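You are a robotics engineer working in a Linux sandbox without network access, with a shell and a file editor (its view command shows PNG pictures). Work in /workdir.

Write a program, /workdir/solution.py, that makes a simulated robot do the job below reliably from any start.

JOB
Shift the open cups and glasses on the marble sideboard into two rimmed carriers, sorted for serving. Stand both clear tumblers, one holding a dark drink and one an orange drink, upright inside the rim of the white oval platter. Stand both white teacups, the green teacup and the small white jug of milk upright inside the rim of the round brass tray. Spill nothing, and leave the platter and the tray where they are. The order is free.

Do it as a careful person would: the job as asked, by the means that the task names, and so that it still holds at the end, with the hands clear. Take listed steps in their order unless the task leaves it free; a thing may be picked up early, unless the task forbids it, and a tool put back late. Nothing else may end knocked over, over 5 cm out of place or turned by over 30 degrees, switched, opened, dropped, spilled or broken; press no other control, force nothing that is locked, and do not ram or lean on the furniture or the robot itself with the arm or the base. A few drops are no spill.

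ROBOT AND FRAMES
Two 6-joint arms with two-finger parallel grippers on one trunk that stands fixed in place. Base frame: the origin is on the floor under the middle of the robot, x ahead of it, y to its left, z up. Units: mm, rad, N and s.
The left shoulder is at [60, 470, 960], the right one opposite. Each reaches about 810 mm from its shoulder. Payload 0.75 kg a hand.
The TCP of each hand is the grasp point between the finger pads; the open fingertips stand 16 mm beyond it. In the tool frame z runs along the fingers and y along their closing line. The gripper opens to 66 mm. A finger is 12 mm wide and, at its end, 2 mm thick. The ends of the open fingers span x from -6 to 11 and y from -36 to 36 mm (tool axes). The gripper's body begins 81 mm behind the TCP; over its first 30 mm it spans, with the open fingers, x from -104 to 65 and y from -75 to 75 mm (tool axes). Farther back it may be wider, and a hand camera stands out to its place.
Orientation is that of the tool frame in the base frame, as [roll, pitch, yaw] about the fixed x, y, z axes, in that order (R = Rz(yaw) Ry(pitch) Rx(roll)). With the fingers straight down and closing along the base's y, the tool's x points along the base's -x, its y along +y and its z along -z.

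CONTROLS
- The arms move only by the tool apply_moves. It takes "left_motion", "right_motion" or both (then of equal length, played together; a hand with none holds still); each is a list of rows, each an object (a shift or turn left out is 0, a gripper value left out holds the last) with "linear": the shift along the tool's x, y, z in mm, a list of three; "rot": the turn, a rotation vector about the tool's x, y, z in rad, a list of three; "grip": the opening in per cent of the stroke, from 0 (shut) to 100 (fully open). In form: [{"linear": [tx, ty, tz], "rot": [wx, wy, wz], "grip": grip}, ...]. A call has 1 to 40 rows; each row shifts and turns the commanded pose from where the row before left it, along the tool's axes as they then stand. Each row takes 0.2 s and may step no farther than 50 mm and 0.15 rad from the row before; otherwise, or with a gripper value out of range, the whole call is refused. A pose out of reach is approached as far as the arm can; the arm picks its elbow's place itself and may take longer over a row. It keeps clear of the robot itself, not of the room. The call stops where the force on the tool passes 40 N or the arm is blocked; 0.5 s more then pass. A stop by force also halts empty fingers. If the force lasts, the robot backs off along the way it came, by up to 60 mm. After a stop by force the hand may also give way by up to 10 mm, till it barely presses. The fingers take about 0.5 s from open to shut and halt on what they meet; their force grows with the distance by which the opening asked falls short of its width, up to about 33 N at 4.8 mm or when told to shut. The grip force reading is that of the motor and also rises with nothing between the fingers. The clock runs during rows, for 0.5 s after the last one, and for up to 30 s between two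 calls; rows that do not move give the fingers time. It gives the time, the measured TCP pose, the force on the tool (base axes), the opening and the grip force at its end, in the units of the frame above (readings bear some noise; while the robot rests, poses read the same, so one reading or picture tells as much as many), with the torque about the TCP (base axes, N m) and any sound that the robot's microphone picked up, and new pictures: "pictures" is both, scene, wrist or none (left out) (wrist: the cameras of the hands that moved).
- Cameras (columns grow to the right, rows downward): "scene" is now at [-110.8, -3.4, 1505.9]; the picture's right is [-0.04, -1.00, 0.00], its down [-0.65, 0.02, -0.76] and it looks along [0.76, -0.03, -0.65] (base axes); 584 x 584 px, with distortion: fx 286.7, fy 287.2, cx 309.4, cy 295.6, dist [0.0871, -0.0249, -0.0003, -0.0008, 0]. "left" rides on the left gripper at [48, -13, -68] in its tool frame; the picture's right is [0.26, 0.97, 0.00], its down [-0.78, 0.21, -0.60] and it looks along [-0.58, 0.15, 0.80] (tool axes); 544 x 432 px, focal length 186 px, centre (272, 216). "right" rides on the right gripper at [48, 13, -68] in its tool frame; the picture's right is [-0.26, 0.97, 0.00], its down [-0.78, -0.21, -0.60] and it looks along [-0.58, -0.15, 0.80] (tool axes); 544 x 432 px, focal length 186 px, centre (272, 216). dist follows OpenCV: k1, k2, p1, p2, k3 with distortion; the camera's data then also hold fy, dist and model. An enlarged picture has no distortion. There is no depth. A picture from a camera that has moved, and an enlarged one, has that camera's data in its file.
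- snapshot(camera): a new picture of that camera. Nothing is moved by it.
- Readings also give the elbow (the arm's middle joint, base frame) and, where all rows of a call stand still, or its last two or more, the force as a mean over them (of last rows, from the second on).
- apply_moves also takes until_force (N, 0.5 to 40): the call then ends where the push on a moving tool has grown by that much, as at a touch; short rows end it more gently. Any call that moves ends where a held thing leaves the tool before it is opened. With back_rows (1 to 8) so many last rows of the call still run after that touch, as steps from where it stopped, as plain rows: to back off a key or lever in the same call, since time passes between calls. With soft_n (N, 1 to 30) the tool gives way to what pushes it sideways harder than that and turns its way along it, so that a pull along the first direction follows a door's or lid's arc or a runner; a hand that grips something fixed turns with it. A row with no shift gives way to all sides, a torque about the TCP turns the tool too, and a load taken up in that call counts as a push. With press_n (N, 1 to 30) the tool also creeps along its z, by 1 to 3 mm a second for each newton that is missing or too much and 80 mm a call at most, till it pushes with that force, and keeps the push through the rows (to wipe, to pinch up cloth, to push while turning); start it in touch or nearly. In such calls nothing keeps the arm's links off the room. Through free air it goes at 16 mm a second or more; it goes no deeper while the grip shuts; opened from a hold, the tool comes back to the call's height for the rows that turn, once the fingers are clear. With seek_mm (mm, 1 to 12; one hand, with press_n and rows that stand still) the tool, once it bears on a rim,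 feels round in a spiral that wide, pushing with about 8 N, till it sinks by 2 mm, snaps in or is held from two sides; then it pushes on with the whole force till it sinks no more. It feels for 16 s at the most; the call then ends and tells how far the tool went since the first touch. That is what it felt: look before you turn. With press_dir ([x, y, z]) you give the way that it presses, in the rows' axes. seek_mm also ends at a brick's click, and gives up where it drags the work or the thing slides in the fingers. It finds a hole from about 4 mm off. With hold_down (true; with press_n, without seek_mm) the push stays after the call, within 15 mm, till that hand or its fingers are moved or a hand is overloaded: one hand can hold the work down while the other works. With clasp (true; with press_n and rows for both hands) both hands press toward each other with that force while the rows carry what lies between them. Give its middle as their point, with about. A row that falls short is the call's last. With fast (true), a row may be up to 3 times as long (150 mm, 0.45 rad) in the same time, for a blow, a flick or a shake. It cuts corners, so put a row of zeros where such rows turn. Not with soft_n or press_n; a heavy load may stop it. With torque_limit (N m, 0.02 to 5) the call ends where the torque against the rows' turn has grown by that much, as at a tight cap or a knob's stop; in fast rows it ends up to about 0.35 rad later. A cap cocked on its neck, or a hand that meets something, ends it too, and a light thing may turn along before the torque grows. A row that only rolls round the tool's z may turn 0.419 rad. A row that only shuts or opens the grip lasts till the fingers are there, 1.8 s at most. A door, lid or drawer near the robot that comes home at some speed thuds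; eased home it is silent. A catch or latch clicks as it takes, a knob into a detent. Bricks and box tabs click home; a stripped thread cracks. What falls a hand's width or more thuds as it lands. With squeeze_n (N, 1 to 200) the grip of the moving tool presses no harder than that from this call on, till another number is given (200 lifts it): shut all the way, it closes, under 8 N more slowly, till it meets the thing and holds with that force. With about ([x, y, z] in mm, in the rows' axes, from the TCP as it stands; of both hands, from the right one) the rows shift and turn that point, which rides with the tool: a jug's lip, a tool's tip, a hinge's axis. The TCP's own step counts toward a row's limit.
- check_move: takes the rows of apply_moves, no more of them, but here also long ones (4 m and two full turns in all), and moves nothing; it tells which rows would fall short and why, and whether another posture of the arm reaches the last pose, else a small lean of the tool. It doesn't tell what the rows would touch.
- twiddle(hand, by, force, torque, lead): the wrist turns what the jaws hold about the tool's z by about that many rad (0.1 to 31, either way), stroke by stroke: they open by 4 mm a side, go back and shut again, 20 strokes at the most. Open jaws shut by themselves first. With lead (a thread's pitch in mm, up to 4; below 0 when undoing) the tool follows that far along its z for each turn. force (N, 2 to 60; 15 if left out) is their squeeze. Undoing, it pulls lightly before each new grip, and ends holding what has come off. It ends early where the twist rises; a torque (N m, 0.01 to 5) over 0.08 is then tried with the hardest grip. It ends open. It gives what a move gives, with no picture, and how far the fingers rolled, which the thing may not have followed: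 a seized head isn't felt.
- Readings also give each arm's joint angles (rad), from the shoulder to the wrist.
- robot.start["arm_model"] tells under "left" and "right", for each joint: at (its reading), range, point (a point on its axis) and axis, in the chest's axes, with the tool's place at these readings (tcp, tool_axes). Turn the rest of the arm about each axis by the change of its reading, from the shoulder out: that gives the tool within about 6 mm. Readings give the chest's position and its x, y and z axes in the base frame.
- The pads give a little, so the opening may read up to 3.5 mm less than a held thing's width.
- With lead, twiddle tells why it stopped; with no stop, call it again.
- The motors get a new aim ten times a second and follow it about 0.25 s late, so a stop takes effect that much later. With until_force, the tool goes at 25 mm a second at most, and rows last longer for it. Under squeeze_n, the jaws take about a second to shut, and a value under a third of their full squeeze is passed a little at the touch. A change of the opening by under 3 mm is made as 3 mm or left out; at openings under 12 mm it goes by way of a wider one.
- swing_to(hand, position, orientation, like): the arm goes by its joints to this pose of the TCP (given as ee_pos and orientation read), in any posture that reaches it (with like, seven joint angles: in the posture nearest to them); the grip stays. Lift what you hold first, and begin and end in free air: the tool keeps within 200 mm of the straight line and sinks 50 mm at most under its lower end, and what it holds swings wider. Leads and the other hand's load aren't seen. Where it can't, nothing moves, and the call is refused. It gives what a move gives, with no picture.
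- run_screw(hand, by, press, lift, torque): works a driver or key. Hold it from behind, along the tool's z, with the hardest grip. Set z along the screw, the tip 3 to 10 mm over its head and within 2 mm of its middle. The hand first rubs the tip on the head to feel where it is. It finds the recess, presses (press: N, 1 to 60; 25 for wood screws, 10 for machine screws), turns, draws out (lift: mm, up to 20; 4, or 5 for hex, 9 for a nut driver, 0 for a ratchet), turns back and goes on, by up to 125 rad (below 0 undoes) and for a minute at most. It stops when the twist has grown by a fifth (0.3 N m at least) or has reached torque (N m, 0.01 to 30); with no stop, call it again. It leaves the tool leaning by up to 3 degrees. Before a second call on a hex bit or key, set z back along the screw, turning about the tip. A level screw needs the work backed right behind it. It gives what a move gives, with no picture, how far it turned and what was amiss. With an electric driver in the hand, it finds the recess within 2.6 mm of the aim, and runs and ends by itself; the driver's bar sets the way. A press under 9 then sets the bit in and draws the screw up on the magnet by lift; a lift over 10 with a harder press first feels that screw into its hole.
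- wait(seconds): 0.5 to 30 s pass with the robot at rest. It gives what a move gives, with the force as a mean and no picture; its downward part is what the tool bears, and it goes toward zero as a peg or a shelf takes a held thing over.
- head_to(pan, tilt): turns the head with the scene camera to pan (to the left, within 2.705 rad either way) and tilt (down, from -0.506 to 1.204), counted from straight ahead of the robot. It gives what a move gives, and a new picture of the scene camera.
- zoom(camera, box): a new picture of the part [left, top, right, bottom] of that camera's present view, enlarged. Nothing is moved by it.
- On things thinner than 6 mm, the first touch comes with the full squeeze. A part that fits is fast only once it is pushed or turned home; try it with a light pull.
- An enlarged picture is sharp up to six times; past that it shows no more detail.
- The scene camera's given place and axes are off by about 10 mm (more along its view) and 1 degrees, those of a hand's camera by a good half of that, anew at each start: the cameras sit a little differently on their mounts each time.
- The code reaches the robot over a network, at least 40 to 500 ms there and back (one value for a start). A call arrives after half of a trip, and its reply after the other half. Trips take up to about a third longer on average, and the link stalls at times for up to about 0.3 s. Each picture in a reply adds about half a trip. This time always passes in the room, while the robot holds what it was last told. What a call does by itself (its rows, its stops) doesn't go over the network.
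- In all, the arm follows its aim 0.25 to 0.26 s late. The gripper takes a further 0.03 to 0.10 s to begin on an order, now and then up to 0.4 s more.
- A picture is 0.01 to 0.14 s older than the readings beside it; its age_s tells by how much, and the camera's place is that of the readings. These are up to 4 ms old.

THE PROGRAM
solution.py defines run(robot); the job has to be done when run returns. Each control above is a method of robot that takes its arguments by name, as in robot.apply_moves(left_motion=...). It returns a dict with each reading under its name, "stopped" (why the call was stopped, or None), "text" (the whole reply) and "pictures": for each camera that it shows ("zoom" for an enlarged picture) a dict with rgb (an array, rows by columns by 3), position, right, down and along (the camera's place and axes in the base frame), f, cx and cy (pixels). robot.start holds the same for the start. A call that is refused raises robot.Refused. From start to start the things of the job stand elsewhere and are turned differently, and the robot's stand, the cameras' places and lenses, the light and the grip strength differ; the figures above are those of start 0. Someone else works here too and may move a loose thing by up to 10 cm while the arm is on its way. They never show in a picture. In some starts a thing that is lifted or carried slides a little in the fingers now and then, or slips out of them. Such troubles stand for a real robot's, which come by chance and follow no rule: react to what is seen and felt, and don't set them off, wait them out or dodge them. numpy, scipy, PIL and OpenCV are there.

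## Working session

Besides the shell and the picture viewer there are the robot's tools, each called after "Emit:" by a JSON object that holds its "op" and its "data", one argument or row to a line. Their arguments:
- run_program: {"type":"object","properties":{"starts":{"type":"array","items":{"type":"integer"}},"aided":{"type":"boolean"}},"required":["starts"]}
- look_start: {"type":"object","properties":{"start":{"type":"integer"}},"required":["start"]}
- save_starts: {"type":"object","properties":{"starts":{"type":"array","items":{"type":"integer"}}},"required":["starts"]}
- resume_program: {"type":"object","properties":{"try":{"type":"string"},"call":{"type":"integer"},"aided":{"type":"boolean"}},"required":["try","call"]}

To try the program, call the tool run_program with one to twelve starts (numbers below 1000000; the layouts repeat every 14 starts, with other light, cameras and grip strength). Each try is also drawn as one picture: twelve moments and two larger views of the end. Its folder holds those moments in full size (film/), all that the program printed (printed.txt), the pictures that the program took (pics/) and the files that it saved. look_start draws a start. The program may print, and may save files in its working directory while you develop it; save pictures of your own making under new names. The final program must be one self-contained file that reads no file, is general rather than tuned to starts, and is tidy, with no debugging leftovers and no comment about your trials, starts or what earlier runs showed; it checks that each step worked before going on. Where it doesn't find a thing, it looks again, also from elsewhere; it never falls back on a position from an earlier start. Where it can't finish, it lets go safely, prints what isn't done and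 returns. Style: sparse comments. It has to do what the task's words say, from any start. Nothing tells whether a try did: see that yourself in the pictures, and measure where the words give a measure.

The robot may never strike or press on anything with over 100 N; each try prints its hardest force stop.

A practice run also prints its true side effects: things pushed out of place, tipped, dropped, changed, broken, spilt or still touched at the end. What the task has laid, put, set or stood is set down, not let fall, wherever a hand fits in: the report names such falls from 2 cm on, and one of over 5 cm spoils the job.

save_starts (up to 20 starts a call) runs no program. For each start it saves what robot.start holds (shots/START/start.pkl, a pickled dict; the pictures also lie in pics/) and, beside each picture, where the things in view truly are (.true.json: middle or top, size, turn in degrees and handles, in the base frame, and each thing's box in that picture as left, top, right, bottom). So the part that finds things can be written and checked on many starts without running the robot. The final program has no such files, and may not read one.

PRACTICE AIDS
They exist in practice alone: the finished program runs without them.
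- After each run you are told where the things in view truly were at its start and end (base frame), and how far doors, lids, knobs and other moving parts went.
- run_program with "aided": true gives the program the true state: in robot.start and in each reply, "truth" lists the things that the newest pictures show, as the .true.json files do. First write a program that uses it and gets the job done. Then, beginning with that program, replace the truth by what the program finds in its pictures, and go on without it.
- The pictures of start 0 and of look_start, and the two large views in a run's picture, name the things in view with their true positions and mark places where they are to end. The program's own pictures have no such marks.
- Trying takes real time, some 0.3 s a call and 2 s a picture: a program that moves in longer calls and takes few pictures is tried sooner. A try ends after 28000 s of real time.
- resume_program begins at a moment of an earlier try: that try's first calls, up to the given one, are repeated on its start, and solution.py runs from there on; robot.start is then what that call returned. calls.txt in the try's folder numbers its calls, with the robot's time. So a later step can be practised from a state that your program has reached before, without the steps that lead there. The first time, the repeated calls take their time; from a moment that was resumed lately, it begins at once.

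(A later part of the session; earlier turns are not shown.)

```bash
cd /workdir && ls && wc -l src/* && cat src/a_head.py src/c_arm.py
```

```text
__pycache__
base.py
build.sh
bundle.pkl
bundle.py
cupS.pkl
dev.py
e1.py
e2.py
e3.py
e4.py
fingerfit.py
fric.pkl
jugS.pkl
kin.py
lay.py
lg.sh
mont.py
pics
plot.py
pt.py
runs
shapefit.py
shots
show_layouts.py
solution.py
src
start0
vs.py
vt.py
x1.py
x2.py
   65 src/a_head.py
  324 src/b_vision.py
  170 src/c_arm.py
   80 src/d_hand.py
  185 src/e_survey.py
  203 src/f_plan.py
  226 src/g_shift.py
   15 src/z_debug.py
 1268 total
"""Shift two tumblers onto the platter, and three teacups and the milk jug onto the brass tray.

All vessels are wider than the gripper, so each is pinched by its wall at the rim. Edge models of
the vessels and carriers are fitted to enlarged pictures: the head camera maps the sideboard and
guides the setting down, the hand camera guides the grasp and shows how the vessel hangs.
"""
from copy import copy
from itertools import permutations

import cv2
import numpy as np
from scipy.interpolate import CubicSpline, PchipInterpolator
from scipy.ndimage import distance_transform_edt, map_coordinates, maximum_filter
from scipy.sparse import coo_matrix
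from scipy.sparse.csgraph import dijkstra
from scipy.spatial.transform import Rotation

TOP = 930.0
STROKE = 66.0
UP = np.array([0.0, 0.0, 1.0])
DEG = np.pi / 180
HEADINGS = np.arange(0, 360, 5) * DEG


def unit(v):
    return v / np.maximum(np.linalg.norm(v, axis=-1, keepdims=True), 1e-9)


def turn(rotvec):
    return Rotation.from_rotvec(rotvec).as_matrix()


def rotvec(R):
    return Rotation.from_matrix(R).as_rotvec()


def about(axis, angle):
    """Rotation matrices about a coordinate axis, for one angle or an array of them."""
    c, s = np.cos(angle), np.sin(angle)
    R = np.zeros(np.shape(angle) + (3, 3))
    i, j = (axis + 1) % 3, (axis + 2) % 3
    R[..., axis, axis] = 1
    R[..., i, i] = R[..., j, j] = c
    R[..., j, i], R[..., i, j] = s, -s
    return R


def wrap(angle):
    return (angle + np.pi) % (2 * np.pi) - np.pi


def heading(R):
    return np.arctan2(R[1, 0], R[0, 0])


def bearing(v):
    return np.arctan2(v[..., 1], v[..., 0])


def lean(R):
    return np.arccos(np.clip(R[2, 2], -1, 1))


def polar(r, angle, z=0.0):
    return np.stack(np.broadcast_arrays(r * np.cos(angle), r * np.sin(angle), z), -1)


# ---------------------------------------------------------------- arms

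FINGER_BALLS = [(2, 1.5, 11, 6), (1.5, 4.5, 0, 8.5), (0, 8, -14, 12), (0, 12, -30, 16), (12, 15, -52, 18),
                (-12, 15, -52, 18), (0, 14, -70, 22)]
HAND_BALLS = ([(x, y, -90, 19) for x in (-14, 14) for y in (-60, -30, 0, 30, 60)]
              + [(0, 0, -120, 34), (0, 0, -160, 33), (0, 0, -200, 38), (55, 0, -76, 24), (-48, 0, -130, 20),
                 (-83, 0, -119, 31)])


class Trouble(Exception):
    """A step did not go as planned."""


def hand_axes(yaw, tilt):
    """Fingers down and leaning by tilt towards yaw, closing level."""
    return about(2, yaw) @ about(1, np.pi - tilt)


def eased(knots, pace):
    """Evenly timed samples along a polyline, with soft ends. pace: the largest step of each column."""
    knots = np.asarray(knots, float)
    steps = np.diff(knots, axis=0) / pace
    time = np.r_[0, np.cumsum(np.linalg.norm(steps, axis=1) + 1e-6)]
    n = int(np.ceil(time[-1]))
    at = np.r_[0, 0, np.linspace(0, time[-1], n + 1), time[-1], time[-1]]
    path = np.stack([np.interp(at, time, column) for column in knots.T], 1)
    return ((path[:-2] + path[1:-1] + path[2:]) / 3)[1:]


class Arm:
    """One arm, led by poses as they are read. Its aim runs ahead of them by each joint's friction."""

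    def __init__(self, robot, side):
        self.robot, self.side, self.sign = robot, side, 1 if side == 'left' else -1
        model = robot.start['arm_model'][side]
        point = np.array(model['point'])
        self.shoulder = point[1] + robot.start['chest position']
        self.upper, self.fore, self.hand = (np.linalg.norm(b - a) for a, b in (
            (point[1], point[3]), (point[3], point[5]), (point[5], np.array(model['tcp']))))
        self.trim, self.load, self.offset = np.zeros((2, 6)), 0.0, np.zeros(3)
        self.read(robot.start)
        self.aim = self.p, self.R

    def read(self, reply):
        self.reply = reply
        self.p = np.array(reply[self.side + '_ee_pos'], float)
        self.R = Rotation.from_euler('xyz', reply[self.side + '_orientation']).as_matrix()
        self.opening = reply[self.side + '_opening']

    def anchor(self):
        """Make the commanded pose known by setting it to the present one."""
        self.aim = self.p, self.R
        try:
            self.read(self.robot.swing_to(hand=self.side, position=self.p.tolist(),
                                          orientation=list(self.reply[self.side + '_orientation']),
                                          like=list(self.reply[self.side + '_joint angles'])))
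        except self.robot.Refused:
            pass

    def joints(self, p, R):
        x, y, z = np.moveaxis(p - self.hand * R[..., 2] - self.shoulder, -1, 0)
        cos = (x * x + y * y + z * z - self.upper ** 2 - self.fore ** 2) / (2 * self.upper * self.fore)
        waist, bend = np.arctan2(y, x), np.arccos(np.clip(cos, -1, 1))
        lift = (np.arctan2(np.hypot(x, y), z)
                - np.arctan2(self.fore * np.sin(bend), self.upper + self.fore * np.cos(bend)))
        W = about(1, -lift - bend) @ about(2, -waist) @ R
        return np.stack([waist, lift, bend, np.arctan2(W[..., 1, 2], W[..., 0, 2]),
                         np.arccos(np.clip(W[..., 2, 2], -1, 1)), np.arctan2(W[..., 2, 1], -W[..., 2, 0])], -1)

    def elbow(self, q):
        return self.shoulder + polar(self.upper * np.sin(q[..., 1]), q[..., 0], self.upper * np.cos(q[..., 1]))

    def pose(self, q):
        F = about(2, q[..., 0]) @ about(1, q[..., 1] + q[..., 2])
        R = F @ about(2, q[..., 3]) @ about(1, q[..., 4]) @ about(2, q[..., 5])
        return self.elbow(q) + self.fore * F[..., 2] + self.hand * R[..., 2], R

    @staticmethod
    def leeway(q):
        """How far the joints are, in rad, from a straight arm, a straight wrist and their stops."""
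        return np.min([q[..., 2] - 0.3, 2.6 - q[..., 2], q[..., 4] - 0.35, 2.15 - q[..., 4],
                       2.0 - np.abs(q[..., 3]), 2.7 - np.abs(q[..., 5])], 0)

    def balls(self, p, R, opening):
        """Middles and radii of balls that cover fingers, hand and forearm; the finger balls come first."""
        fingers = [(x, side * (opening / 2 + y), z, r) for side in (-1, 1) for x, y, z, r in FINGER_BALLS]
        hand = np.array(fingers + HAND_BALLS)
        wrist, elbow = p - self.hand * R[..., 2], self.elbow(self.joints(p, R))
        forearm = wrist[..., None, :] + np.array([[0.15], [0.35], [0.6], [0.85]]) * (elbow - wrist)[..., None, :]
        middles = p[..., None, :] + hand[:, :3] @ np.swapaxes(R, -1, -2)
        return np.concatenate([middles, forearm], -2), np.r_[hand[:, 3], 42, 40, 30, 32]

    def lags(self, q):
        """How far each joint rests from its aim after turning up (first row) or down (second row)."""
        p, R = self.pose(q)
        lever = np.linalg.norm((p - 110 * R[:, 2] - self.shoulder)[:2]) / 1000
        lags = np.array([[-0.17, -0.4 + 1.1 * lever, -0.15, -0.22, -0.25, -0.25],
                         [0.17, 0.05 + 4.7 * lever, 1.0, 0.22, 0.4, 0.25]])
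        sag = self.load * np.array([0, 3.6 * lever, 0.3, 0, 0.9, 0])
        return (lags + sag) * DEG + self.trim

    def follow(self, P, R, learn=True, **options):
        goals = self.joints(P, R)
        q = self.joints(self.p, self.R)
        lag, way, aims = q - self.joints(*self.aim), np.zeros(6), []
        for goal in goals:
            share = 1 - np.exp(-np.abs(goal - q) / (0.25 * DEG))
            lag = lag + share * (np.where(goal > q, *self.lags(goal)) - lag)
            way += share * (np.sign(goal - q) - way)
            q = goal
            aims.append(self.pose(goal - lag))
        rows = []
        for p, Q in aims:
            shift, twist = p - self.aim[0], rotvec(self.aim[1].T @ Q)
            n = int(max(np.linalg.norm(shift) / 49, np.linalg.norm(twist) / 0.148)) + 1
            for k in range(n):
                axes = self.aim[1] @ turn(twist * k / n)
                rows.append({'linear': (shift @ axes / n).tolist(), 'rot': (twist / n).tolist()})
            self.aim = p, Q
        self.send(rows, **options)
        note('follow', self.side, self.load, 'miss', self.p - P[-1], 'q', goals[-1] / DEG, 'dq*10', 10 * (self.joints(self.p, self.R) - q) / DEG, 'way', way, 'F', self.reply[self.side + '_force'], self.reply['clock'])  #dbg
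        if learn:
            now = self.joints(self.p, self.R)
            for j in np.flatnonzero(np.abs(way) > 0.75):
                k = int(way[j] < 0)
                self.trim[k, j] = np.clip(self.trim[k, j] + 0.5 * (now - q)[j], -DEG, DEG)

    def send(self, rows, grip=None, **options):
        if grip is not None:
            rows[0]['grip'] = float(np.clip(100 * grip / STROKE, 0, 100))
        for k in range(0, len(rows), 40):
            self.read(self.robot.apply_moves(**{self.side + '_motion': rows[k:k + 40]}, **options))
            if self.reply['stopped']:
                why = self.reply['stopped']
                self.anchor()
                raise Trouble(f'the {self.side} arm was stopped: {why}')

    def move(self, p, R, speed=20.0, **options):
        """A straight move; speed in mm a row."""
        path = eased([np.r_[self.p, 0, 0, 0], np.r_[p, rotvec(R @ self.R.T)]], speed * np.r_[1, 1, 1, [0.004] * 3])
        self.follow(path[:, :3], turn(path[:, 3:]) @ self.R, **options)

    def settle(self, p, R, speed=12.0, within=2.0, **options):
        self.move(p, R, speed, **options)
        for _ in range(3):
            if np.linalg.norm(self.p - p) < within:
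                break
            self.move(p, R, speed)

    def tucked(self, waist):
        """The joint angles of the arm drawn in, clear above the cups and short of the flowers."""
        return self.joints(np.r_[self.shoulder[:2], 0] + polar(200, waist, TOP + 200), hand_axes(waist, 25 * DEG))

    def sweep(self, knots):
        return self.pose(eased(knots, [0.1, 0.08, 0.1, 0.12, 0.12, 0.14]))

    def tour(self, knots, **options):
        self.follow(*self.sweep([self.joints(self.p, self.R), *knots]), **options)

    def park(self, **options):
        self.tour([self.tucked(self.joints(self.p, self.R)[0]), self.tucked(self.sign * 60 * DEG)], **options)

    def nudge(self, shift):
        self.aim = self.aim[0] + shift, self.aim[1]
        self.send([{'linear': (shift @ self.aim[1]).tolist()}])

    def grip(self, width):
        self.send([{}], grip=width)
```

```bash
cd /workdir && cat src/g_shift.py src/d_hand.py
```

```text
# ---------------------------------------------------------------- shifting

class Shift:
    """Carries out a plan. p, R is the vessel's pose as the arm reads it; h, H is its pose in the hand."""

    def __init__(self, plan, camera, board):
        self.plan, self.camera, self.board = plan, camera, board
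        self.arm, self.vessel, self.shape = plan.arm, plan.vessel, plan.vessel.shape
        self.p, self.R = self.vessel.p + self.arm.offset, self.vessel.R
        self.h = self.H = None

    def station(self, k):
        R = self.R @ self.plan.G
        return stations(self.shape, self.p + self.R @ self.plan.g, R)[k], R

    def holding(self):
        return 1.0 < self.arm.opening < 13

    def head_view(self, p, half):
        view = self.board.head.look(p, half)
        middles, radii = self.arm.balls(self.arm.p, self.arm.R, self.arm.opening)
        view.block(middles - self.arm.offset, radii + 3)
        return view

    def check_surroundings(self):
        """Make sure that what stands near the way is still where it was seen."""
        for thing in [*self.board.carriers.values(), *self.board.vessels]:
            if np.linalg.norm(self.plan.places - thing.p, axis=1).min() > thing.shape.span + 130:
                continue
            view = self.head_view(thing.p + 40 * UP, thing.shape.span + 60)
            if view.trace(*placed_edges(view, thing.shape.edges, thing.p, thing.R))[2].mean() < 0.6:
                continue
            if thing.shape in WANTED:
                p, R = refine(view, thing.shape, thing.p, thing.R, 5, DEG)
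                still = evidence(view, thing.shape, p, R).mean() > 0.3
                note('check', thing.shape.name, p - thing.p, 10 * evidence(view, thing.shape, p, R))  #dbg
            else:
                fit = carrier_fit(view, thing.shape, thing.p, thing.R)
                p, still = fit.p, fit.score > 0.35
                note('check', thing.shape.name, p - thing.p, fit.score)  #dbg
            if not still or thing.apart(p) > 10:
                raise Trouble(f'the {thing.shape.name} has been moved')

    def approach(self):
        arm, vessel = self.arm, self.vessel
        arm.tour(way_in(arm, *self.station(2)), grip=STROKE)
        view = self.camera.look()
        score, p, R = search(view, self.shape, self.p, self.R, 35)
        note('hover', score, 'off', p - vessel.p, 'vs expected', p - self.p, 'lean', rotvec(R @ self.R.T) / DEG)  #dbg
        if score < 0.5:
            raise Trouble(f'the {self.shape.name} is not where it was')
        off = np.linalg.norm(p - self.p)
        if off > 26:
            arm.offset = arm.offset + 10 * unit(p - self.p)
            raise Trouble(f'the {self.shape.name} is {off:.0f} mm from where it was')
        vessel.vote(view, p, R)
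        if abs(wrap(heading(vessel.R) - heading(self.R))) > 20 * DEG:
            raise Trouble(f'the handle of the {self.shape.name} points elsewhere')
        self.p, self.R, arm.offset = p, R, p - vessel.p

    def sight(self, shift):
        view = self.camera.look()
        p, R = refine(view, self.shape, self.p, self.R, shift, 2 * DEG)
        note('sight', 10 * evidence(view, self.shape, p, R), p - self.p, rotvec(R @ self.R.T) / DEG)  #dbg
        if evidence(view, self.shape, p, R).mean() < 0.35:
            raise Trouble(f'the {self.shape.name} is no longer under the fingers')
        self.p, self.R = p, R

    def pinch(self):
        arm = self.arm
        arm.settle(*self.station(1), within=3, grip=NARROW)
        self.sight(6)
        for _ in range(3):
            arm.settle(*self.station(0), speed=8, within=1.5)
            self.sight(4)
            note('miss', (self.station(0)[0] - arm.p) @ arm.R)  #dbg
            if np.all(np.abs((self.station(0)[0] - arm.p) @ arm.R) < (4, 2.5, 3.5)):
                break
        self.h, self.H = (self.p - arm.p) @ arm.R, arm.R.T @ self.R
        arm.offset = self.p - self.vessel.p
        arm.grip(0)
        note('shut', arm.opening, arm.reply[arm.side + '_gripper_force'])  #dbg
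        if not self.holding():
            raise Trouble(f'the fingers did not shut on the wall of the {self.shape.name}')
        arm.load = KILOS[self.shape]

    def hang(self):
        """See how the vessel hangs in the fingers now."""
        arm = self.arm
        if not self.holding():
            raise Trouble(f'the {self.shape.name} slipped out of the fingers')
        view, p, R = self.camera.look(), arm.p + arm.R @ self.h, arm.R @ self.H
        q, Q = refine(view, self.shape, p, R, 6, 6 * DEG, (6, 4, 3, 2, 1.5, 1))
        score = evidence(view, self.shape, q, Q) @ [0.65, 0.35]
        if score < 0.5:
            score, q, Q = max((score, q, Q), search(view, self.shape, p, R, 20), key=lambda found: found[0])
        note('hang', score, 'foot', q - p, 'rot', rotvec(Q @ R.T) / DEG, 'open', arm.opening, truth(self))  #dbg
        if score > 0.4:
            self.h, self.H = (q - arm.p) @ arm.R, arm.R.T @ Q

    def hand_poses(self, places, headings):
        R = about(2, headings - self.plan.headings[0]) @ self.R @ self.H.T
        return places + self.arm.offset - R @ self.h, R

    def hold_at(self, place, yaw, within):
        self.arm.settle(*self.hand_poses(place, yaw), speed=8, within=within)

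    def carry(self, places, headings):
        """Follow a route in legs, and after each see to the hang of the vessel."""
        length = np.r_[0, np.linalg.norm(np.diff(places, axis=0), axis=1).cumsum()]
        legs = int(length[-1] / 220) + 1
        stops = np.searchsorted(length, np.linspace(0, length[-1], legs + 1) - 1e-6)
        for a, b in zip(stops[:-1], stops[1:]):
            path = eased(np.c_[places, headings][a:b + 1], [22, 22, 12, 0.08])
            self.arm.follow(*self.hand_poses(path[:, :3], path[:, 3]))
            self.hang()
            self.steer(places[b], headings[b])

    def steer(self, place, yaw):
        """See with the head camera where the vessel truly hangs, and bring it to its place."""
        arm = self.arm
        p, R = arm.p + arm.R @ self.h - arm.offset, about(2, yaw)
        view = self.head_view(p + 40 * UP, 100)
        lip = self.shape.lip_z * UP
        fits = [fit_pose(view, self.shape.edges, ring - lip, R, [5, 5, 0.2, DEG, DEG, 0.05], (4, 3, 2, 1.5, 1), lip[2])
                for _, ring, _ in ring_places(view, (self.shape.lip_r,) * 2, (p + lip)[2], p - 20, p + 20, (1.0,), 3)]
        score, q, Q = max(((evidence(view, self.shape, *fit) @ [0.65, 0.35], *fit) for fit in fits),
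                          key=lambda found: found[0])
        seen = view.trace(*placed_edges(view, self.shape.lip_edges, q, Q))[2].mean()
        note('steer', score, 'seen', seen, 'expected', p, 'err', q - p, 'lean', rotvec(Q @ R.T) / DEG, truth(self))  #dbg
        if score > 0.5 and seen > 0.3:
            arm.offset = arm.offset - (q - p) * [1, 1, 0]
        if np.linalg.norm(self.hand_poses(place, yaw)[0] - arm.p) > 3:
            self.hold_at(place, yaw, 3)

    def set_down(self, place, yaw):
        """Lower the vessel until the hand sinks no more, and let go."""
        arm = self.arm
        arm.move(*self.hand_poses(place + 5 * UP, yaw), speed=6, learn=False)
        stalls = 0
        for _ in range(9):
            z = arm.p[2]
            arm.nudge(-3.5 * UP)
            note('down', (arm.p + arm.R @ self.h - arm.offset - place), arm.p[2] - z, arm.reply[arm.side + '_force'], truth(self))  #dbg
            stalls = stalls + 1 if z - arm.p[2] < 1.2 else 0
            if stalls >= 3 or stalls == 2 and arm.reply[arm.side + '_force'][2] > 8:
                break
        arm.nudge(5 * UP)
        arm.grip(NARROW)
        arm.load = 0.0

    def withdraw(self):
        arm = self.arm
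        if arm.opening < NARROW - 3:
            arm.grip(NARROW)
        arm.load = 0.0
        _, above, back = stations(self.shape, arm.p, arm.R)
        R = arm.R
        if arm.p[2] < TOP + self.shape.height + 25:
            arm.move(above, R, 10)
            arm.move(back, R, 15)
        arm.tour([*way_in(arm, arm.p, arm.R)[-2::-1], arm.tucked(arm.sign * 60 * DEG)])

    def perform(self):
        places, headings = self.plan.places, self.plan.headings
        self.approach()
        self.check_surroundings()
        self.pinch()
        self.hold_at(places[0], headings[0], 3)
        self.hang()
        self.carry(places, headings)
        self.set_down(places[-1] - LIFTS[0] * UP, headings[-1])

    def put_back(self):
        """After trouble with the vessel still in hand: take it back the way it came."""
        places, headings = self.plan.places, self.plan.headings
        k = np.linalg.norm(places - (self.arm.p + self.arm.R @ self.h - self.arm.offset), axis=1).argmin()
        try:
            self.hold_at(places[k], headings[k], 4)
            if k:
                self.carry(places[k::-1], headings[k::-1])
            k = 0
        finally:
            here = self.arm.p + self.arm.R @ self.h - self.arm.offset
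            self.set_down(np.r_[here[:2], self.board.floor(here)], headings[k])


def attempt(step):
    try:
        step()
        return True
    except Trouble as trouble:
        print(trouble)
        note('TROUBLE', trouble)  #dbg
        return False


def run(robot):
    arms = [Arm(robot, side) for side in ('left', 'right')]
    cameras = {arm: HandCamera(arm) for arm in arms}
    board, failed = Sideboard(robot), []
    for arm in arms:
        arm.anchor()
        arm.park()
    for _ in range(14):
        if not attempt(board.survey):
            break
        note('SURVEY', [(t.shape.name, t.p.round().tolist(), round(heading(t.R) / DEG), round(float(t.score), 2)) for t in board.things])  #dbg
        plan = next_plan(arms, board, failed)
        if plan is None:
            break
        shift = Shift(plan, cameras[plan.arm], board)
        note('PLAN', plan.arm.side, plan.vessel.shape.name, plan.vessel.p, '->', plan.places[-1], 'cost', plan.cost, 'tilt', np.arccos(-plan.G[2, 2]) / DEG, 'phi', bearing(plan.g) / DEG)  #dbg
        if not attempt(shift.perform):
            failed.append(plan.vessel.p + plan.vessel.R @ plan.g)
            if plan.arm.load and shift.holding():
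                attempt(shift.put_back)
        if not any(attempt(shift.withdraw) for _ in range(3)):
            break
    undone = [v.shape.name for v in board.vessels if not board.served(v)]
    if undone or board.missing():
        print('Not done. Not shifted:', undone, 'Not found:', [shape.name for shape in board.missing()])
    else:
        print('All six vessels stand on their carriers.')


# ---------------------------------------------------------------- hand cameras

def finger_outline(opening, side):
    """The three straight edges that outline a fingertip in the hand camera: start, way and length."""
    y = side * opening / 2
    return ((np.array([7.0, y + side * 2.3, 16.2]), np.array([0.2, side * 0.44, -1]), 25),
            (np.array([7.0, y, 16.2]), np.array([-1.0, 0, 0]), 9.6),
            (np.array([-2.6, y, 16.2]), np.array([-0.35, side * 0.1, -1]), 45))


class HandCamera:
    """Finds its own place on the hand from the open fingertips, and masks the fingers."""

    def __init__(self, arm):
        self.arm, picture = arm, arm.robot.start['pictures'][arm.side]
        self.given = arm.R.T @ (np.array(picture['position']) - arm.p)
        self.eye, self.axes = self.given, arm.R.T @ camera_axes(picture)
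        self.backdrop, self.samples = picture['rgb'].mean(2), 0

    def calibrate(self, picture):
        self.backdrop = np.maximum(self.backdrop, picture['rgb'].mean(2))
        self.samples += 1
        grey, view = cv2.GaussianBlur(self.backdrop, (0, 0), 0.7), View(picture, self.given, self.axes)
        P, T = [], []
        for side in (-1, 1):
            for (start, way, length), sense in zip(finger_outline(STROKE, side), (1, -1, -1)):
                P.append(start + np.outer(np.linspace(1.2, length - 1, 12), way))
                T.append(np.tile(side * sense * way, (12, 1)))
        P, T, shift = np.concatenate(P), np.concatenate(T), np.zeros(3)
        for step, n, gap, most in ((1.2, 12, 1.5, 50), (0.25, 8, 0.8, 150)):
            shifts = shift + step * np.mgrid[-n:n + 1, -n:n + 1, -n:n + 1].reshape(3, -1).T
            uv, normal, _ = view.trace(P + shifts[:, None], T)
            contrast = view.sample(grey, uv - gap * normal) - view.sample(grey, uv + gap * normal)
            shift = shifts[np.minimum(contrast, most).mean(1).argmax()]
        self.eye = self.given - shift

    def view(self, picture):
        arm = self.arm
        view = View(picture, arm.p + arm.R @ self.eye, arm.R @ self.axes)
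        for side in (-1, 1):
            (a, a_way, _), _, (b, b_way, _) = finger_outline(arm.opening, side)
            uv = view.project(arm.p + np.array([a + 30 * a_way, a, b, b + 30 * b_way]) @ arm.R.T)
            uv[[0, 3]] = uv[[1, 2]] + 3000 * unit(uv[[0, 3]] - uv[[1, 2]])
            cv2.fillPoly(view.free, [uv.round().astype(np.int32)], 0)
        view.free = cv2.erode(view.free, np.ones((9, 9), np.uint8))
        return view

    def look(self):
        picture = self.arm.robot.snapshot(camera=self.arm.side)['pictures'][self.arm.side]
        if self.arm.opening > STROKE - 1 and self.samples < 2:
            self.calibrate(picture)
        return self.view(picture)


def evidence(view, shape, p, R):
    """How well the picture bears out the lip and the wall of a vessel, each from 0 to 1."""
    slack = max(1.5, 0.9 * view.scale(p + shape.lip_z * R[:, 2]))
    found = [view.support(*placed_edges(view, edges, p, R), slack) for edges in (shape.lip_edges, shape.wall_edges)]
    return np.array([votes.sum() / max(len(votes), 12) for votes in found])


def refine(view, shape, p, R, shift, tilt, reaches=(4, 3, 2, 1.5, 1), upright=None):
    spread = [shift] * 3 + [tilt, tilt, 1e-3 if shape.handle is None else 0.1]
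    return fit_pose(view, shape.edges, p, R, spread, reaches, shape.lip_z, upright)


def search(view, shape, p, R, span):
    """The best fit of a vessel within span of a guess, allowing for a leaning hand: score, p, R."""
    lip, guesses = p + shape.lip_z * R[:, 2], []
    for tilt in [np.zeros(3), *polar(4.5 * DEG, np.arange(6) * np.pi / 3)]:
        Q, leant = turn(tilt) @ R, copy(view)
        leant.eye, leant.axes = Q.T @ (view.eye - lip), Q.T @ view.axes
        scales = np.linalg.norm(leant.eye) / (np.linalg.norm(leant.eye) + np.arange(-24, 25, 8))
        for score, place, _ in ring_places(leant, (shape.lip_r,) * 2, 0, (-span, -span), (span, span), scales, 2):
            guesses.append((score, lip + Q @ (place - shape.lip_z * UP), Q))
    fits = [refine(view, shape, q, Q, 20, 4 * DEG, upright=R)
            for _, q, Q in sorted(guesses, key=lambda guess: -guess[0])[:7]]
    return max(((evidence(view, shape, *fit) @ [0.65, 0.35], *fit) for fit in fits), key=lambda found: found[0])
```

```bash
cd /workdir && cat src/e_survey.py src/f_plan.py src/z_debug.py
```

```text
# ---------------------------------------------------------------- head camera

class Thing:
    def __init__(self, shape, p, R=np.eye(3), score=1.0):
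        self.shape, self.p, self.R, self.score, self.votes = shape, np.array(p, float), R, score, 0

    def local(self, P):
        return (P - self.p) @ self.R

    def distance(self, P):
        return self.shape.distance(self.local(P))

    def apart(self, p):
        return np.hypot(*(self.p - p)[:2])

    def vote(self, view, p, R):
        """Add what a view of the vessel at p, R tells of its handle's heading."""
        if self.shape.handle is not None:
            self.votes = self.votes + handle_votes(view, self.shape, p, R)
        self.R = about(2, HEADINGS[np.argmax(self.votes)])


def likeness(view, shape, p, R):
    """How much the picture looks like this vessel, from 0 to 1, by its edges and its colour."""
    lip, wall = evidence(view, shape, p, R)
    facing = bearing(view.eye - p)
    spots = polar(shape.wall(25), facing + np.linspace(-0.6, 0.6, 7), np.array([[24], [32]])).reshape(-1, 3)
    colours = view.colour(p + spots)
    if len(colours) < 4:
        return 0.0
    red, green, blue = np.median(colours, 0) / np.percentile(view.rgb[::8, ::8].min(2), 85)
    drink = max(red, green, blue) < 0.22 or red > 1.9 * blue and red > 1.15 * green
    if shape.inner:
        wall = max(wall, view.support(*placed_edges(view, shape.drink_edges, p, R)).sum() / 12)
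    return np.sqrt(lip * wall) * (1.0 if drink == bool(shape.inner) else 0.6)


def sightings(view, low, high):
    found = []
    for shape in WANTED:
        for _, lip, _ in ring_places(view, (shape.lip_r,) * 2, TOP + 2 + shape.lip_z, low, high, (1.0,), 6):
            p, R = fit_pose(view, shape.body_edges, lip - shape.lip_z * UP, np.eye(3),
                            [6, 6, 4, 0.7 * DEG, 0.7 * DEG, 1e-4], (4, 3, 2, 1.5, 1), shape.lip_z)
            found.append(Thing(shape, p, R, likeness(view, shape, p, R)))
    return found


def urn_place(view, shape, low, high):
    """Where the gilt stem and bowl of an urn stand out best against the marble: score, p."""
    colour = cv2.GaussianBlur(view.log, (0, 0), 1.0)
    warmth = colour[..., 0] - colour[..., 2]
    gilt = np.clip((warmth - np.percentile(warmth, 15) - 0.25) / 0.25, 0, 1)
    across, z = np.mgrid[-140:141:7, -50:150:7].reshape(2, -1)
    middle, best = np.r_[np.add(low, high) / 2, TOP], 0.0
    for half, step in ((np.subtract(high, low) / 2, 8), ((20, 20), 2)):
        eye = view.eye - middle
        spots = np.outer(across, unit(np.cross(UP, eye))) + np.outer(z, UP)
        depth = shape.depth(spots, eye)[0].max(1)
        inside, outside = spots[depth > 2], spots[(depth < -3) & (depth > -25)]
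        places = middle + np.mgrid[-half[0]:half[0]:step, -half[1]:half[1]:step, 0:1].reshape(3, -1).T
        score = sum(sense * view.sample(gilt, view.project(places[:, None] + P), 0).mean(1)
                    for sense, P in ((1, inside), (-1, outside)))
        middle, best = places[score.argmax()], score.max()
    return best, middle


class HeadCamera:
    """Takes enlarged views. The tray, which lies level, shows how the camera sits on its mount."""

    def __init__(self, robot):
        self.robot, self.pan, self.wide = robot, None, None
        self.shift, self.twist = np.zeros(3), np.eye(3)
        self.eye = np.array(robot.start['pictures']['scene']['position'], float)

    def look(self, p, half, aside=0.0):
        pan = 0.5 * float(np.clip(round(p[1] / 500), -1, 1)) + aside
        if pan != self.pan:
            self.pan, self.wide = pan, self.robot.head_to(pan=pan, tilt=0.72)['pictures']['scene']
        wide, size = self.wide, np.array(self.wide['rgb'].shape[1::-1])
        *xy, depth = (p - np.array(wide['position'])) @ camera_axes(wide)
        xy = np.array(xy) / depth
        k1, k2 = wide.get('dist', (0, 0))[:2]
        uv = [wide['cx'], wide['cy']] + wide['f'] * xy * (1 + k1 * (xy @ xy) + k2 * (xy @ xy) ** 2)
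        half = int(np.clip(half * wide['f'] / depth, size.min() / 12, size.min() / 2))
        uv = np.clip(uv, half, size - half).astype(int)
        picture = self.robot.zoom(camera='scene', box=np.r_[uv - half, uv + half].tolist())['pictures']['zoom']
        axes = camera_axes(picture)
        return View(picture, picture['position'] + axes @ self.shift, axes @ self.twist)

    def level(self, view, p, R):
        Q = turn(np.cross(R[:, 2], UP))
        self.shift = self.twist @ view.axes.T @ UP * (TOP - (view.eye + Q @ (p - view.eye))[2]) + self.shift
        self.twist = self.twist @ view.axes.T @ Q @ view.axes


def carrier_fit(view, shape, p, R, loose=False):
    height, tilt = (20, 1.5 * DEG) if loose else (1.5, 0.3 * DEG)
    p, R = fit_pose(view, shape.edges, p, R, [15, 15, height, tilt, tilt, 1e-4 if shape is TRAY else 0.1],
                    (6, 4, 3, 2, 1.5, 1, 1))
    votes = view.support(*placed_edges(view, shape.edges, p, R))
    return Thing(shape, p, R, votes.sum() / max(len(votes), 40))


class Sideboard:
    """What stands where, as it was last seen."""

    def __init__(self, robot):
        self.head, self.carriers, self.urns, self.vessels = HeadCamera(robot), {}, [], []

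    @property
    def things(self):
        return [*self.carriers.values(), *self.urns, *self.vessels]

    def served(self, vessel):
        carrier = self.carriers[CARRIER_OF[vessel.shape]]
        return carrier.shape.share(carrier.local(vessel.p + polar(vessel.shape.radius, HEADINGS))).max() < 1

    def floor(self, p):
        return TOP + max(c.shape.floor * (c.shape.share(c.local(p)) < 1) for c in self.carriers.values())

    def glances(self, x, y, half):
        """Views of a place, each from another turn of the head and wider than the last."""
        for aside, wider in ((0.0, 1.0), (0.25, 1.3), (-0.25, 1.3)):
            yield self.head.look(np.array([x, y, TOP + 40]), half * wider, aside)

    def find_carrier(self, shape, loose=False):
        known = self.carriers.get(shape)
        if known:
            found = carrier_fit(self.head.look(known.p, 240), shape, known.p, known.R)
            if found.score > 0.5:
                return found
        scales = np.arange(0.96, 1.05, 0.02) if loose else (1.0,)
        yaws = (0.0,) if shape is TRAY else np.arange(0, 180, 6) * DEG
        for view in self.glances(480, 0, 420):
            places = ring_places(view, shape.axes, TOP + shape.height, (300, -380), (700, 380), scales, 1, yaws)
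            for _, rim, yaw in places:
                found = carrier_fit(view, shape, rim - shape.height * UP, about(2, yaw), loose)
                if found.score > 0.5:
                    if loose:
                        self.head.level(view, found.p, found.R)
                    return found
        raise Trouble(f'the {shape.name} is not in sight')

    def find_urn(self, shape, side):
        low, high = np.sort([(480, 200 * side), (900, 680 * side)], 0)
        for view in self.glances(640, 430 * side, 330):
            score, p = urn_place(view, shape, low, high)
            if score > 0.6:
                return Thing(shape, p)
        raise Trouble(f'the {shape.name} is not in sight')

    def find_vessels(self, views):
        """Take the best sightings that do not overlap, and the handles' headings from the same views."""
        found = sorted(((thing, view) for view, low, high in views for thing in sightings(view, low, high)),
                       key=lambda pair: -pair[0].score)
        before, self.vessels = self.vessels, []
        for thing, view in found:
            room = all(thing.apart(other.p) > 0.8 * (thing.shape.radius + other.shape.radius) for other in self.vessels)
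            if thing.score < 0.44 or not room or thing.shape not in self.missing():
                continue
            thing.votes = sum(0.8 * old.votes for old in before if old.shape is thing.shape and old.apart(thing.p) < 5)
            thing.vote(view, thing.p, thing.R)
            thing.p[2] = self.floor(thing.p)
            self.vessels.append(thing)

    def missing(self):
        return [shape for shape, n in WANTED.items() for _ in range(n - sum(v.shape is shape for v in self.vessels))]

    def strips(self, half, aside=0.0):
        for y in (-620, -370, -125, 125, 370, 620):
            yield self.head.look(np.array([480, y, TOP + 40]), half, aside), (230, y - 165), (700, y + 165)

    def survey(self):
        if not self.urns:
            self.find_carrier(TRAY, loose=True)
            self.urns = [self.find_urn(WIDE_URN, 1), self.find_urn(TALL_URN, -1)]
        for shape in (TRAY, PLATTER):
            found = self.find_carrier(shape)
            self.carriers[shape] = Thing(shape, np.r_[found.p[:2], TOP], about(2, heading(found.R)))
        views = list(self.strips(260))
        self.find_vessels(views)
        if self.missing():
            self.find_vessels(views + list(self.strips(220, 0.2)))


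# ---------------------------------------------------------------- planning

NARROW = 32.0
LIFTS = np.array([16.0, 31.0, 46.0, 82.0, 118.0])
RESERVED = Vessel('free place', [(0, 41), (99, 41)], (41, 99, 1), (0, 0))


def clearance(things, P, radii=0.0):
    """The least room that balls, listed along the last axis but one, leave to the things."""
    room = np.full(P.shape[:-1], 120.0)
    for thing in things:
        near = np.abs(P[..., :2] - thing.p[:2]).max(-1) < thing.shape.span + 90
        room[near] = np.minimum(room[near], thing.distance(P[near]) - thing.shape.berth)
    return (room - radii).min(-1)


def crowding(room):
    return np.where(room > 0, 8 * np.exp(-room.clip(0) / 7), np.inf)


def strain(arm, p, R):
    q = arm.joints(p, R)
    leeway = arm.leeway(q)
    return np.where(leeway > 0, 2 * np.exp(-leeway.clip(0) / 0.12) + 0.3 * q[..., 3] ** 2, np.inf)


def hand_cost(arm, things, p, R, opening):
    return strain(arm, p, R) + crowding(clearance(things, *arm.balls(p, R, opening)))


def applied(R, v):
    return (R @ v[..., None])[..., 0]


def pinches(shape):
    """Tool poses, in a vessel's frame, that pinch its wall at the rim, with what speaks against each."""
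    phi, side, tilt = np.mgrid[0:360:10, -90:91:180, 12:55:7].reshape(3, -1) * DEG
    G = turn(polar(shape.pinch_lean, phi + np.pi / 2)) @ hand_axes(phi + side, tilt)
    half = shape.pinch_depth / 2
    pad = np.stack(np.broadcast_arrays(2, 0, 16 - half / np.cos(tilt)), -1)
    g = polar(shape.wall(shape.height - half) - 1.3, phi, shape.height - half) - applied(G, pad)
    cost = ((tilt - 32 * DEG) / (14 * DEG)) ** 2
    if shape.handle is not None:
        cost += np.exp((55 * DEG - np.abs(wrap(phi))) / (8 * DEG))
    if shape.spout[0]:
        cost += np.exp((np.abs(wrap(phi)) - 130 * DEG) / (8 * DEG))
    return g[cost < 7], G[cost < 7], cost[cost < 7]


def stations(shape, p, R):
    """The places of the tool at a pinch, just above the rim, and drawn back to look."""
    above = p + (shape.pinch_depth + 10) * UP
    return p, above, above - 45 * R[..., 2]


def way_in(arm, p, R):
    """Joint angles that lead from the tucked arm to a pose near the vessels."""
    gate = p - polar(50, bearing(p - arm.shoulder))
    gate[2] = max(gate[2], TOP + 150)
    q = arm.joints(gate, R)
    return [arm.tucked(q[0]), q, arm.joints(p, R)]


def station_cost(arm, things, shape, p, R, openings):
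    return sum(hand_cost(arm, things, place, R, opening) for place, opening in zip(stations(shape, p, R), openings)) / 2


def covered(arm, eye, P, p, R):
    """The share of the points P that the hand hides from the eye."""
    middles, radii = arm.balls(p, R, 0.0)
    way = unit(eye - P)[..., :, None, :]
    to = middles[..., None, :, :] - P[..., :, None, :]
    along = (to * way).sum(-1).clip(0)
    return ((to * to).sum(-1) - along ** 2 < radii ** 2).any(-1).mean(-1)


def carry_route(arm, things, shape, g, G, start, goal):
    """A low way for the held vessel between two (place, heading) pairs: cost, places, headings."""
    (a, yaw_a), (b, yaw_b), step = start, goal, 14.0
    front = min(a[0], b[0], *(thing.p[0] - 0.78 * thing.shape.axes.min() for thing in things if thing.shape is TRAY))
    low, high = np.minimum(a, b) - 140, np.maximum(a, b) + 120
    low[0] = front - step / 2
    x, y = (a[k] + step * np.arange(np.ceil((low[k] - a[k]) / step), (high[k] - a[k]) / step) for k in (0, 1))
    nodes = np.stack(np.meshgrid(x, y, TOP + LIFTS, indexing='ij'), -1)
    turn_a = yaw_a - bearing(a - arm.shoulder)
    turn_b = turn_a + wrap(yaw_b - bearing(b - arm.shoulder) - turn_a)

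    def headings(P):
        gone, left = (np.linalg.norm((P - end)[..., :2], axis=-1) for end in (a, b))
        return bearing(P - arm.shoulder) + turn_a + (turn_b - turn_a) * gone / (gone + left + 1e-6)

    Q = about(2, headings(nodes))
    skin = nodes[..., None, :] + shape.skin @ np.swapaxes(Q, -1, -2)
    cost = (1 + ((nodes[..., 2] - TOP) / 40) ** 3 + crowding(clearance(things, skin))
            + hand_cost(arm, things, nodes + Q @ g, Q @ G, 4.0)).ravel()
    index, flat = np.arange(cost.size).reshape(nodes.shape[:3]), nodes.reshape(-1, 3)
    padded = np.pad(index, 1, constant_values=-1)
    pairs = np.concatenate([np.c_[index.ravel(), padded[i:, j:, k:][:len(x), :len(y), :len(LIFTS)].ravel()]
                            for i, j, k in np.ndindex(3, 3, 3) if (i, j, k) > (1, 1, 1)])
    i, j = pairs[(pairs[:, 1] >= 0) & np.isfinite(cost[pairs].sum(1))].T
    lengths = np.linalg.norm(flat[i] - flat[j], axis=1) * (cost[i] + cost[j]) / 2
    first, last = (np.linalg.norm(flat - end - LIFTS[0] * UP, axis=1).argmin() for end in (a, b))
    total, back = dijkstra(coo_matrix((lengths, (i, j)), (cost.size,) * 2), False, last, True)
    if not np.isfinite(total[first]):
        return np.inf, None, None
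    chain = [first]
    while chain[-1] != last:
        chain.append(back[chain[-1]])
    P = np.r_[[a + LIFTS[0] * UP], flat[chain[1:-1]], [b + LIFTS[0] * UP]]
    for _ in range(2):
        P[1:-1, :2] = (P[:-2, :2] + 2 * P[1:-1, :2] + P[2:, :2]) / 4
    return total[first] / 500 + 1.5 * cost[chain].max(), P, headings(P)


class Plan:
    """How one vessel is pinched (g, G in its own frame), carried and set down."""

    def __init__(self, cost, arm, vessel, g, G, places, headings):
        self.cost, self.arm, self.vessel, self.g, self.G = cost, arm, vessel, g, G
        self.places, self.headings = places, headings


def plan_shift(arm, board, vessel, places, reserved, failed):
    """The cheapest plan that takes a vessel to one of the places, or None."""
    shape, others = vessel.shape, [thing for thing in board.things if thing is not vessel]
    carrier = board.carriers[CARRIER_OF[shape]]
    g, G, cost = pinches(shape)
    p, R = vessel.p + g @ vessel.R.T, vessel.R @ G
    cost = cost + station_cost(arm, others, shape, p, R, (NARROW, NARROW, STROKE))
    cost += sum(4.0 * (np.linalg.norm(p - spot, axis=1) < 20) for spot in failed)
    middles, radii = arm.balls(p, R, NARROW)
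    fingers = 2 * len(FINGER_BALLS)
    cost += crowding(clearance([vessel], middles[:, fingers:], radii[fingers:] - 12)) / 2
    pick, place, swing = np.mgrid[:len(g), :len(places), -60:61:10].reshape(3, -1)
    g, G, goal = g[pick], G[pick], np.array(places)[place]
    yaw = bearing(goal - arm.shoulder) + swing * DEG - bearing(-G[..., 0])
    Q = about(2, yaw)
    twist = wrap(swing * DEG - bearing(-R[pick][..., 0]) + bearing(vessel.p - arm.shoulder))
    cost = cost[pick] + 0.3 * twist ** 2
    best = np.argsort(cost + strain(arm, goal + applied(Q, g) + LIFTS[2] * UP, Q @ G))[:900]
    pick, place, g, G, goal, yaw, Q, cost = (v[best] for v in (pick, place, g, G, goal, yaw, Q, cost))
    set_p, set_R, skin = goal + applied(Q, g), Q @ G, goal[:, None] + shape.skin @ np.swapaxes(Q, 1, 2)
    cost += station_cost(arm, others, shape, set_p, set_R, (NARROW,) * 3)
    for k, spot in enumerate(places):
        neighbours = [t for t in others if t is not carrier]
        neighbours += [Thing(RESERVED, other) for other in reserved if np.linalg.norm(other - spot) > 60]
        cost[place == k] += crowding(clearance(neighbours, skin[place == k]) + 4) / 2
    cost += np.exp((carrier.shape.share(carrier.local(skin)).max(1) - 0.97) / 0.025)
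    cost += 3 * covered(arm, board.head.eye, skin[:, 12:60:3], set_p + LIFTS[0] * UP, set_R) ** 2
    for _ in range(6):
        k = cost.argmin()
        if not np.isfinite(cost[k]):
            break
        ends = (p[pick[k]], R[pick[k]]), (set_p[k], set_R[k])
        ways = [arm.sweep(way_in(arm, stations(shape, *end)[2], end[1])) for end in ends]
        transit = [hand_cost(arm, others, *way, STROKE).max() for way in ways]
        if np.isfinite(sum(transit)):
            length, *route = carry_route(arm, others, shape, g[k], G[k], (vessel.p, heading(vessel.R)), (goal[k], yaw[k]))
            if np.isfinite(length):
                return Plan(cost[k] + sum(transit) / 2 + length, arm, vessel, g[k], G[k], *route)
        cost[np.linalg.norm(g - g[k], axis=1) < 12] = np.inf
    return None


def allot_places(board, shape, owners):
    """Free places on a carrier, shared out to the arms that are to fill them: (arm, place), far ones first."""
    carrier = board.carriers[shape]
    standing = [v for v in board.vessels if shape.share(carrier.local(v.p)) < 1 and board.served(v)]
    if shape is TRAY:
        gap, patterns = 36, [polar(90.0, a + np.arange(4) * np.pi / 2) for a in np.arange(0, 90, 3) * DEG]
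    else:
        gap, patterns = 15, [np.array([[-51.0 + x, 0, 0], [51.0 + x, 0, 0]]) for x in range(-8, 9, 4)]
    options = []
    for pattern in patterns:
        spots = carrier.p + pattern @ carrier.R.T + shape.floor * UP
        for order in permutations(spots, len(owners)):
            cost = sum((np.hypot(*(spot - arm.shoulder)[:2]) / 650) ** 8 for arm, spot in zip(owners, order)) * (shape is TRAY)
            cost += sum(np.exp((2 * v.shape.radius + gap - v.apart(spot)) / 5) for v in standing for spot in order)
            options.append((cost + 0.1 * np.abs(pattern.mean(0)).sum(), list(zip(owners, order))))
    shares = min(options, key=lambda option: option[0])[1]
    return sorted(shares, key=lambda share: -np.linalg.norm(share[1] - share[0].shoulder))


def next_plan(arms, board, failed):
    """The easiest shift that is left. Tall vessels wait, as they would stand in the way of the cups."""
    todo = [v for v in board.vessels if not board.served(v)]
    nearest = {v: min(arms, key=lambda arm: v.apart(arm.shoulder)) for v in todo}
    plans = []
    for shape in (TRAY, PLATTER):
        due = [v for v in todo if CARRIER_OF[v.shape] is shape]
        shares = allot_places(board, shape, [nearest[v] for v in due])
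        reserved = [spot for _, spot in shares]
        for vessel in due:
            own = [spot for arm, spot in shares if arm is nearest[vessel]]
            plan = (plan_shift(nearest[vessel], board, vessel, own[:1], reserved, failed)
                    or plan_shift(nearest[vessel], board, vessel, reserved, reserved, failed))
            if plan:
                plan.cost += {CUP: 0, TUMBLER: 25 * (len(due) == 1), JUG: 60}[vessel.shape]
                plan.cost += vessel.p[0] / 100
                plans.append(plan)
    return min(plans, key=lambda plan: plan.cost, default=None)


np.set_printoptions(precision=1, suppress=True, linewidth=250)
_log = open('log.txt', 'w')
def note(*a):
    print(*[('%.2f' % v if isinstance(v, (float, np.floating)) else v) for v in a], file=_log, flush=True)
def truth(shift):
    if 'truth' not in shift.arm.robot.start: return ''
    t = shift.arm.robot.snapshot(camera=shift.arm.side)['truth']
    t = t['things'] if isinstance(t, dict) else t
    t = [x for x in t if x['name'] == shift.shape.name]
    if not t: return ''
    x = min(t, key=lambda x: np.linalg.norm(np.array(x['centre'][:2]) - shift.arm.p[:2]))
    back = {CUP: 13, JUG: 20, TUMBLER: 0}[shift.shape]
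    return 'TRUE', (np.array(x['centre']) - polar(back, (x['yaw'] or 0) * DEG) - shift.shape.height / 2 * UP), x['tilt']
```

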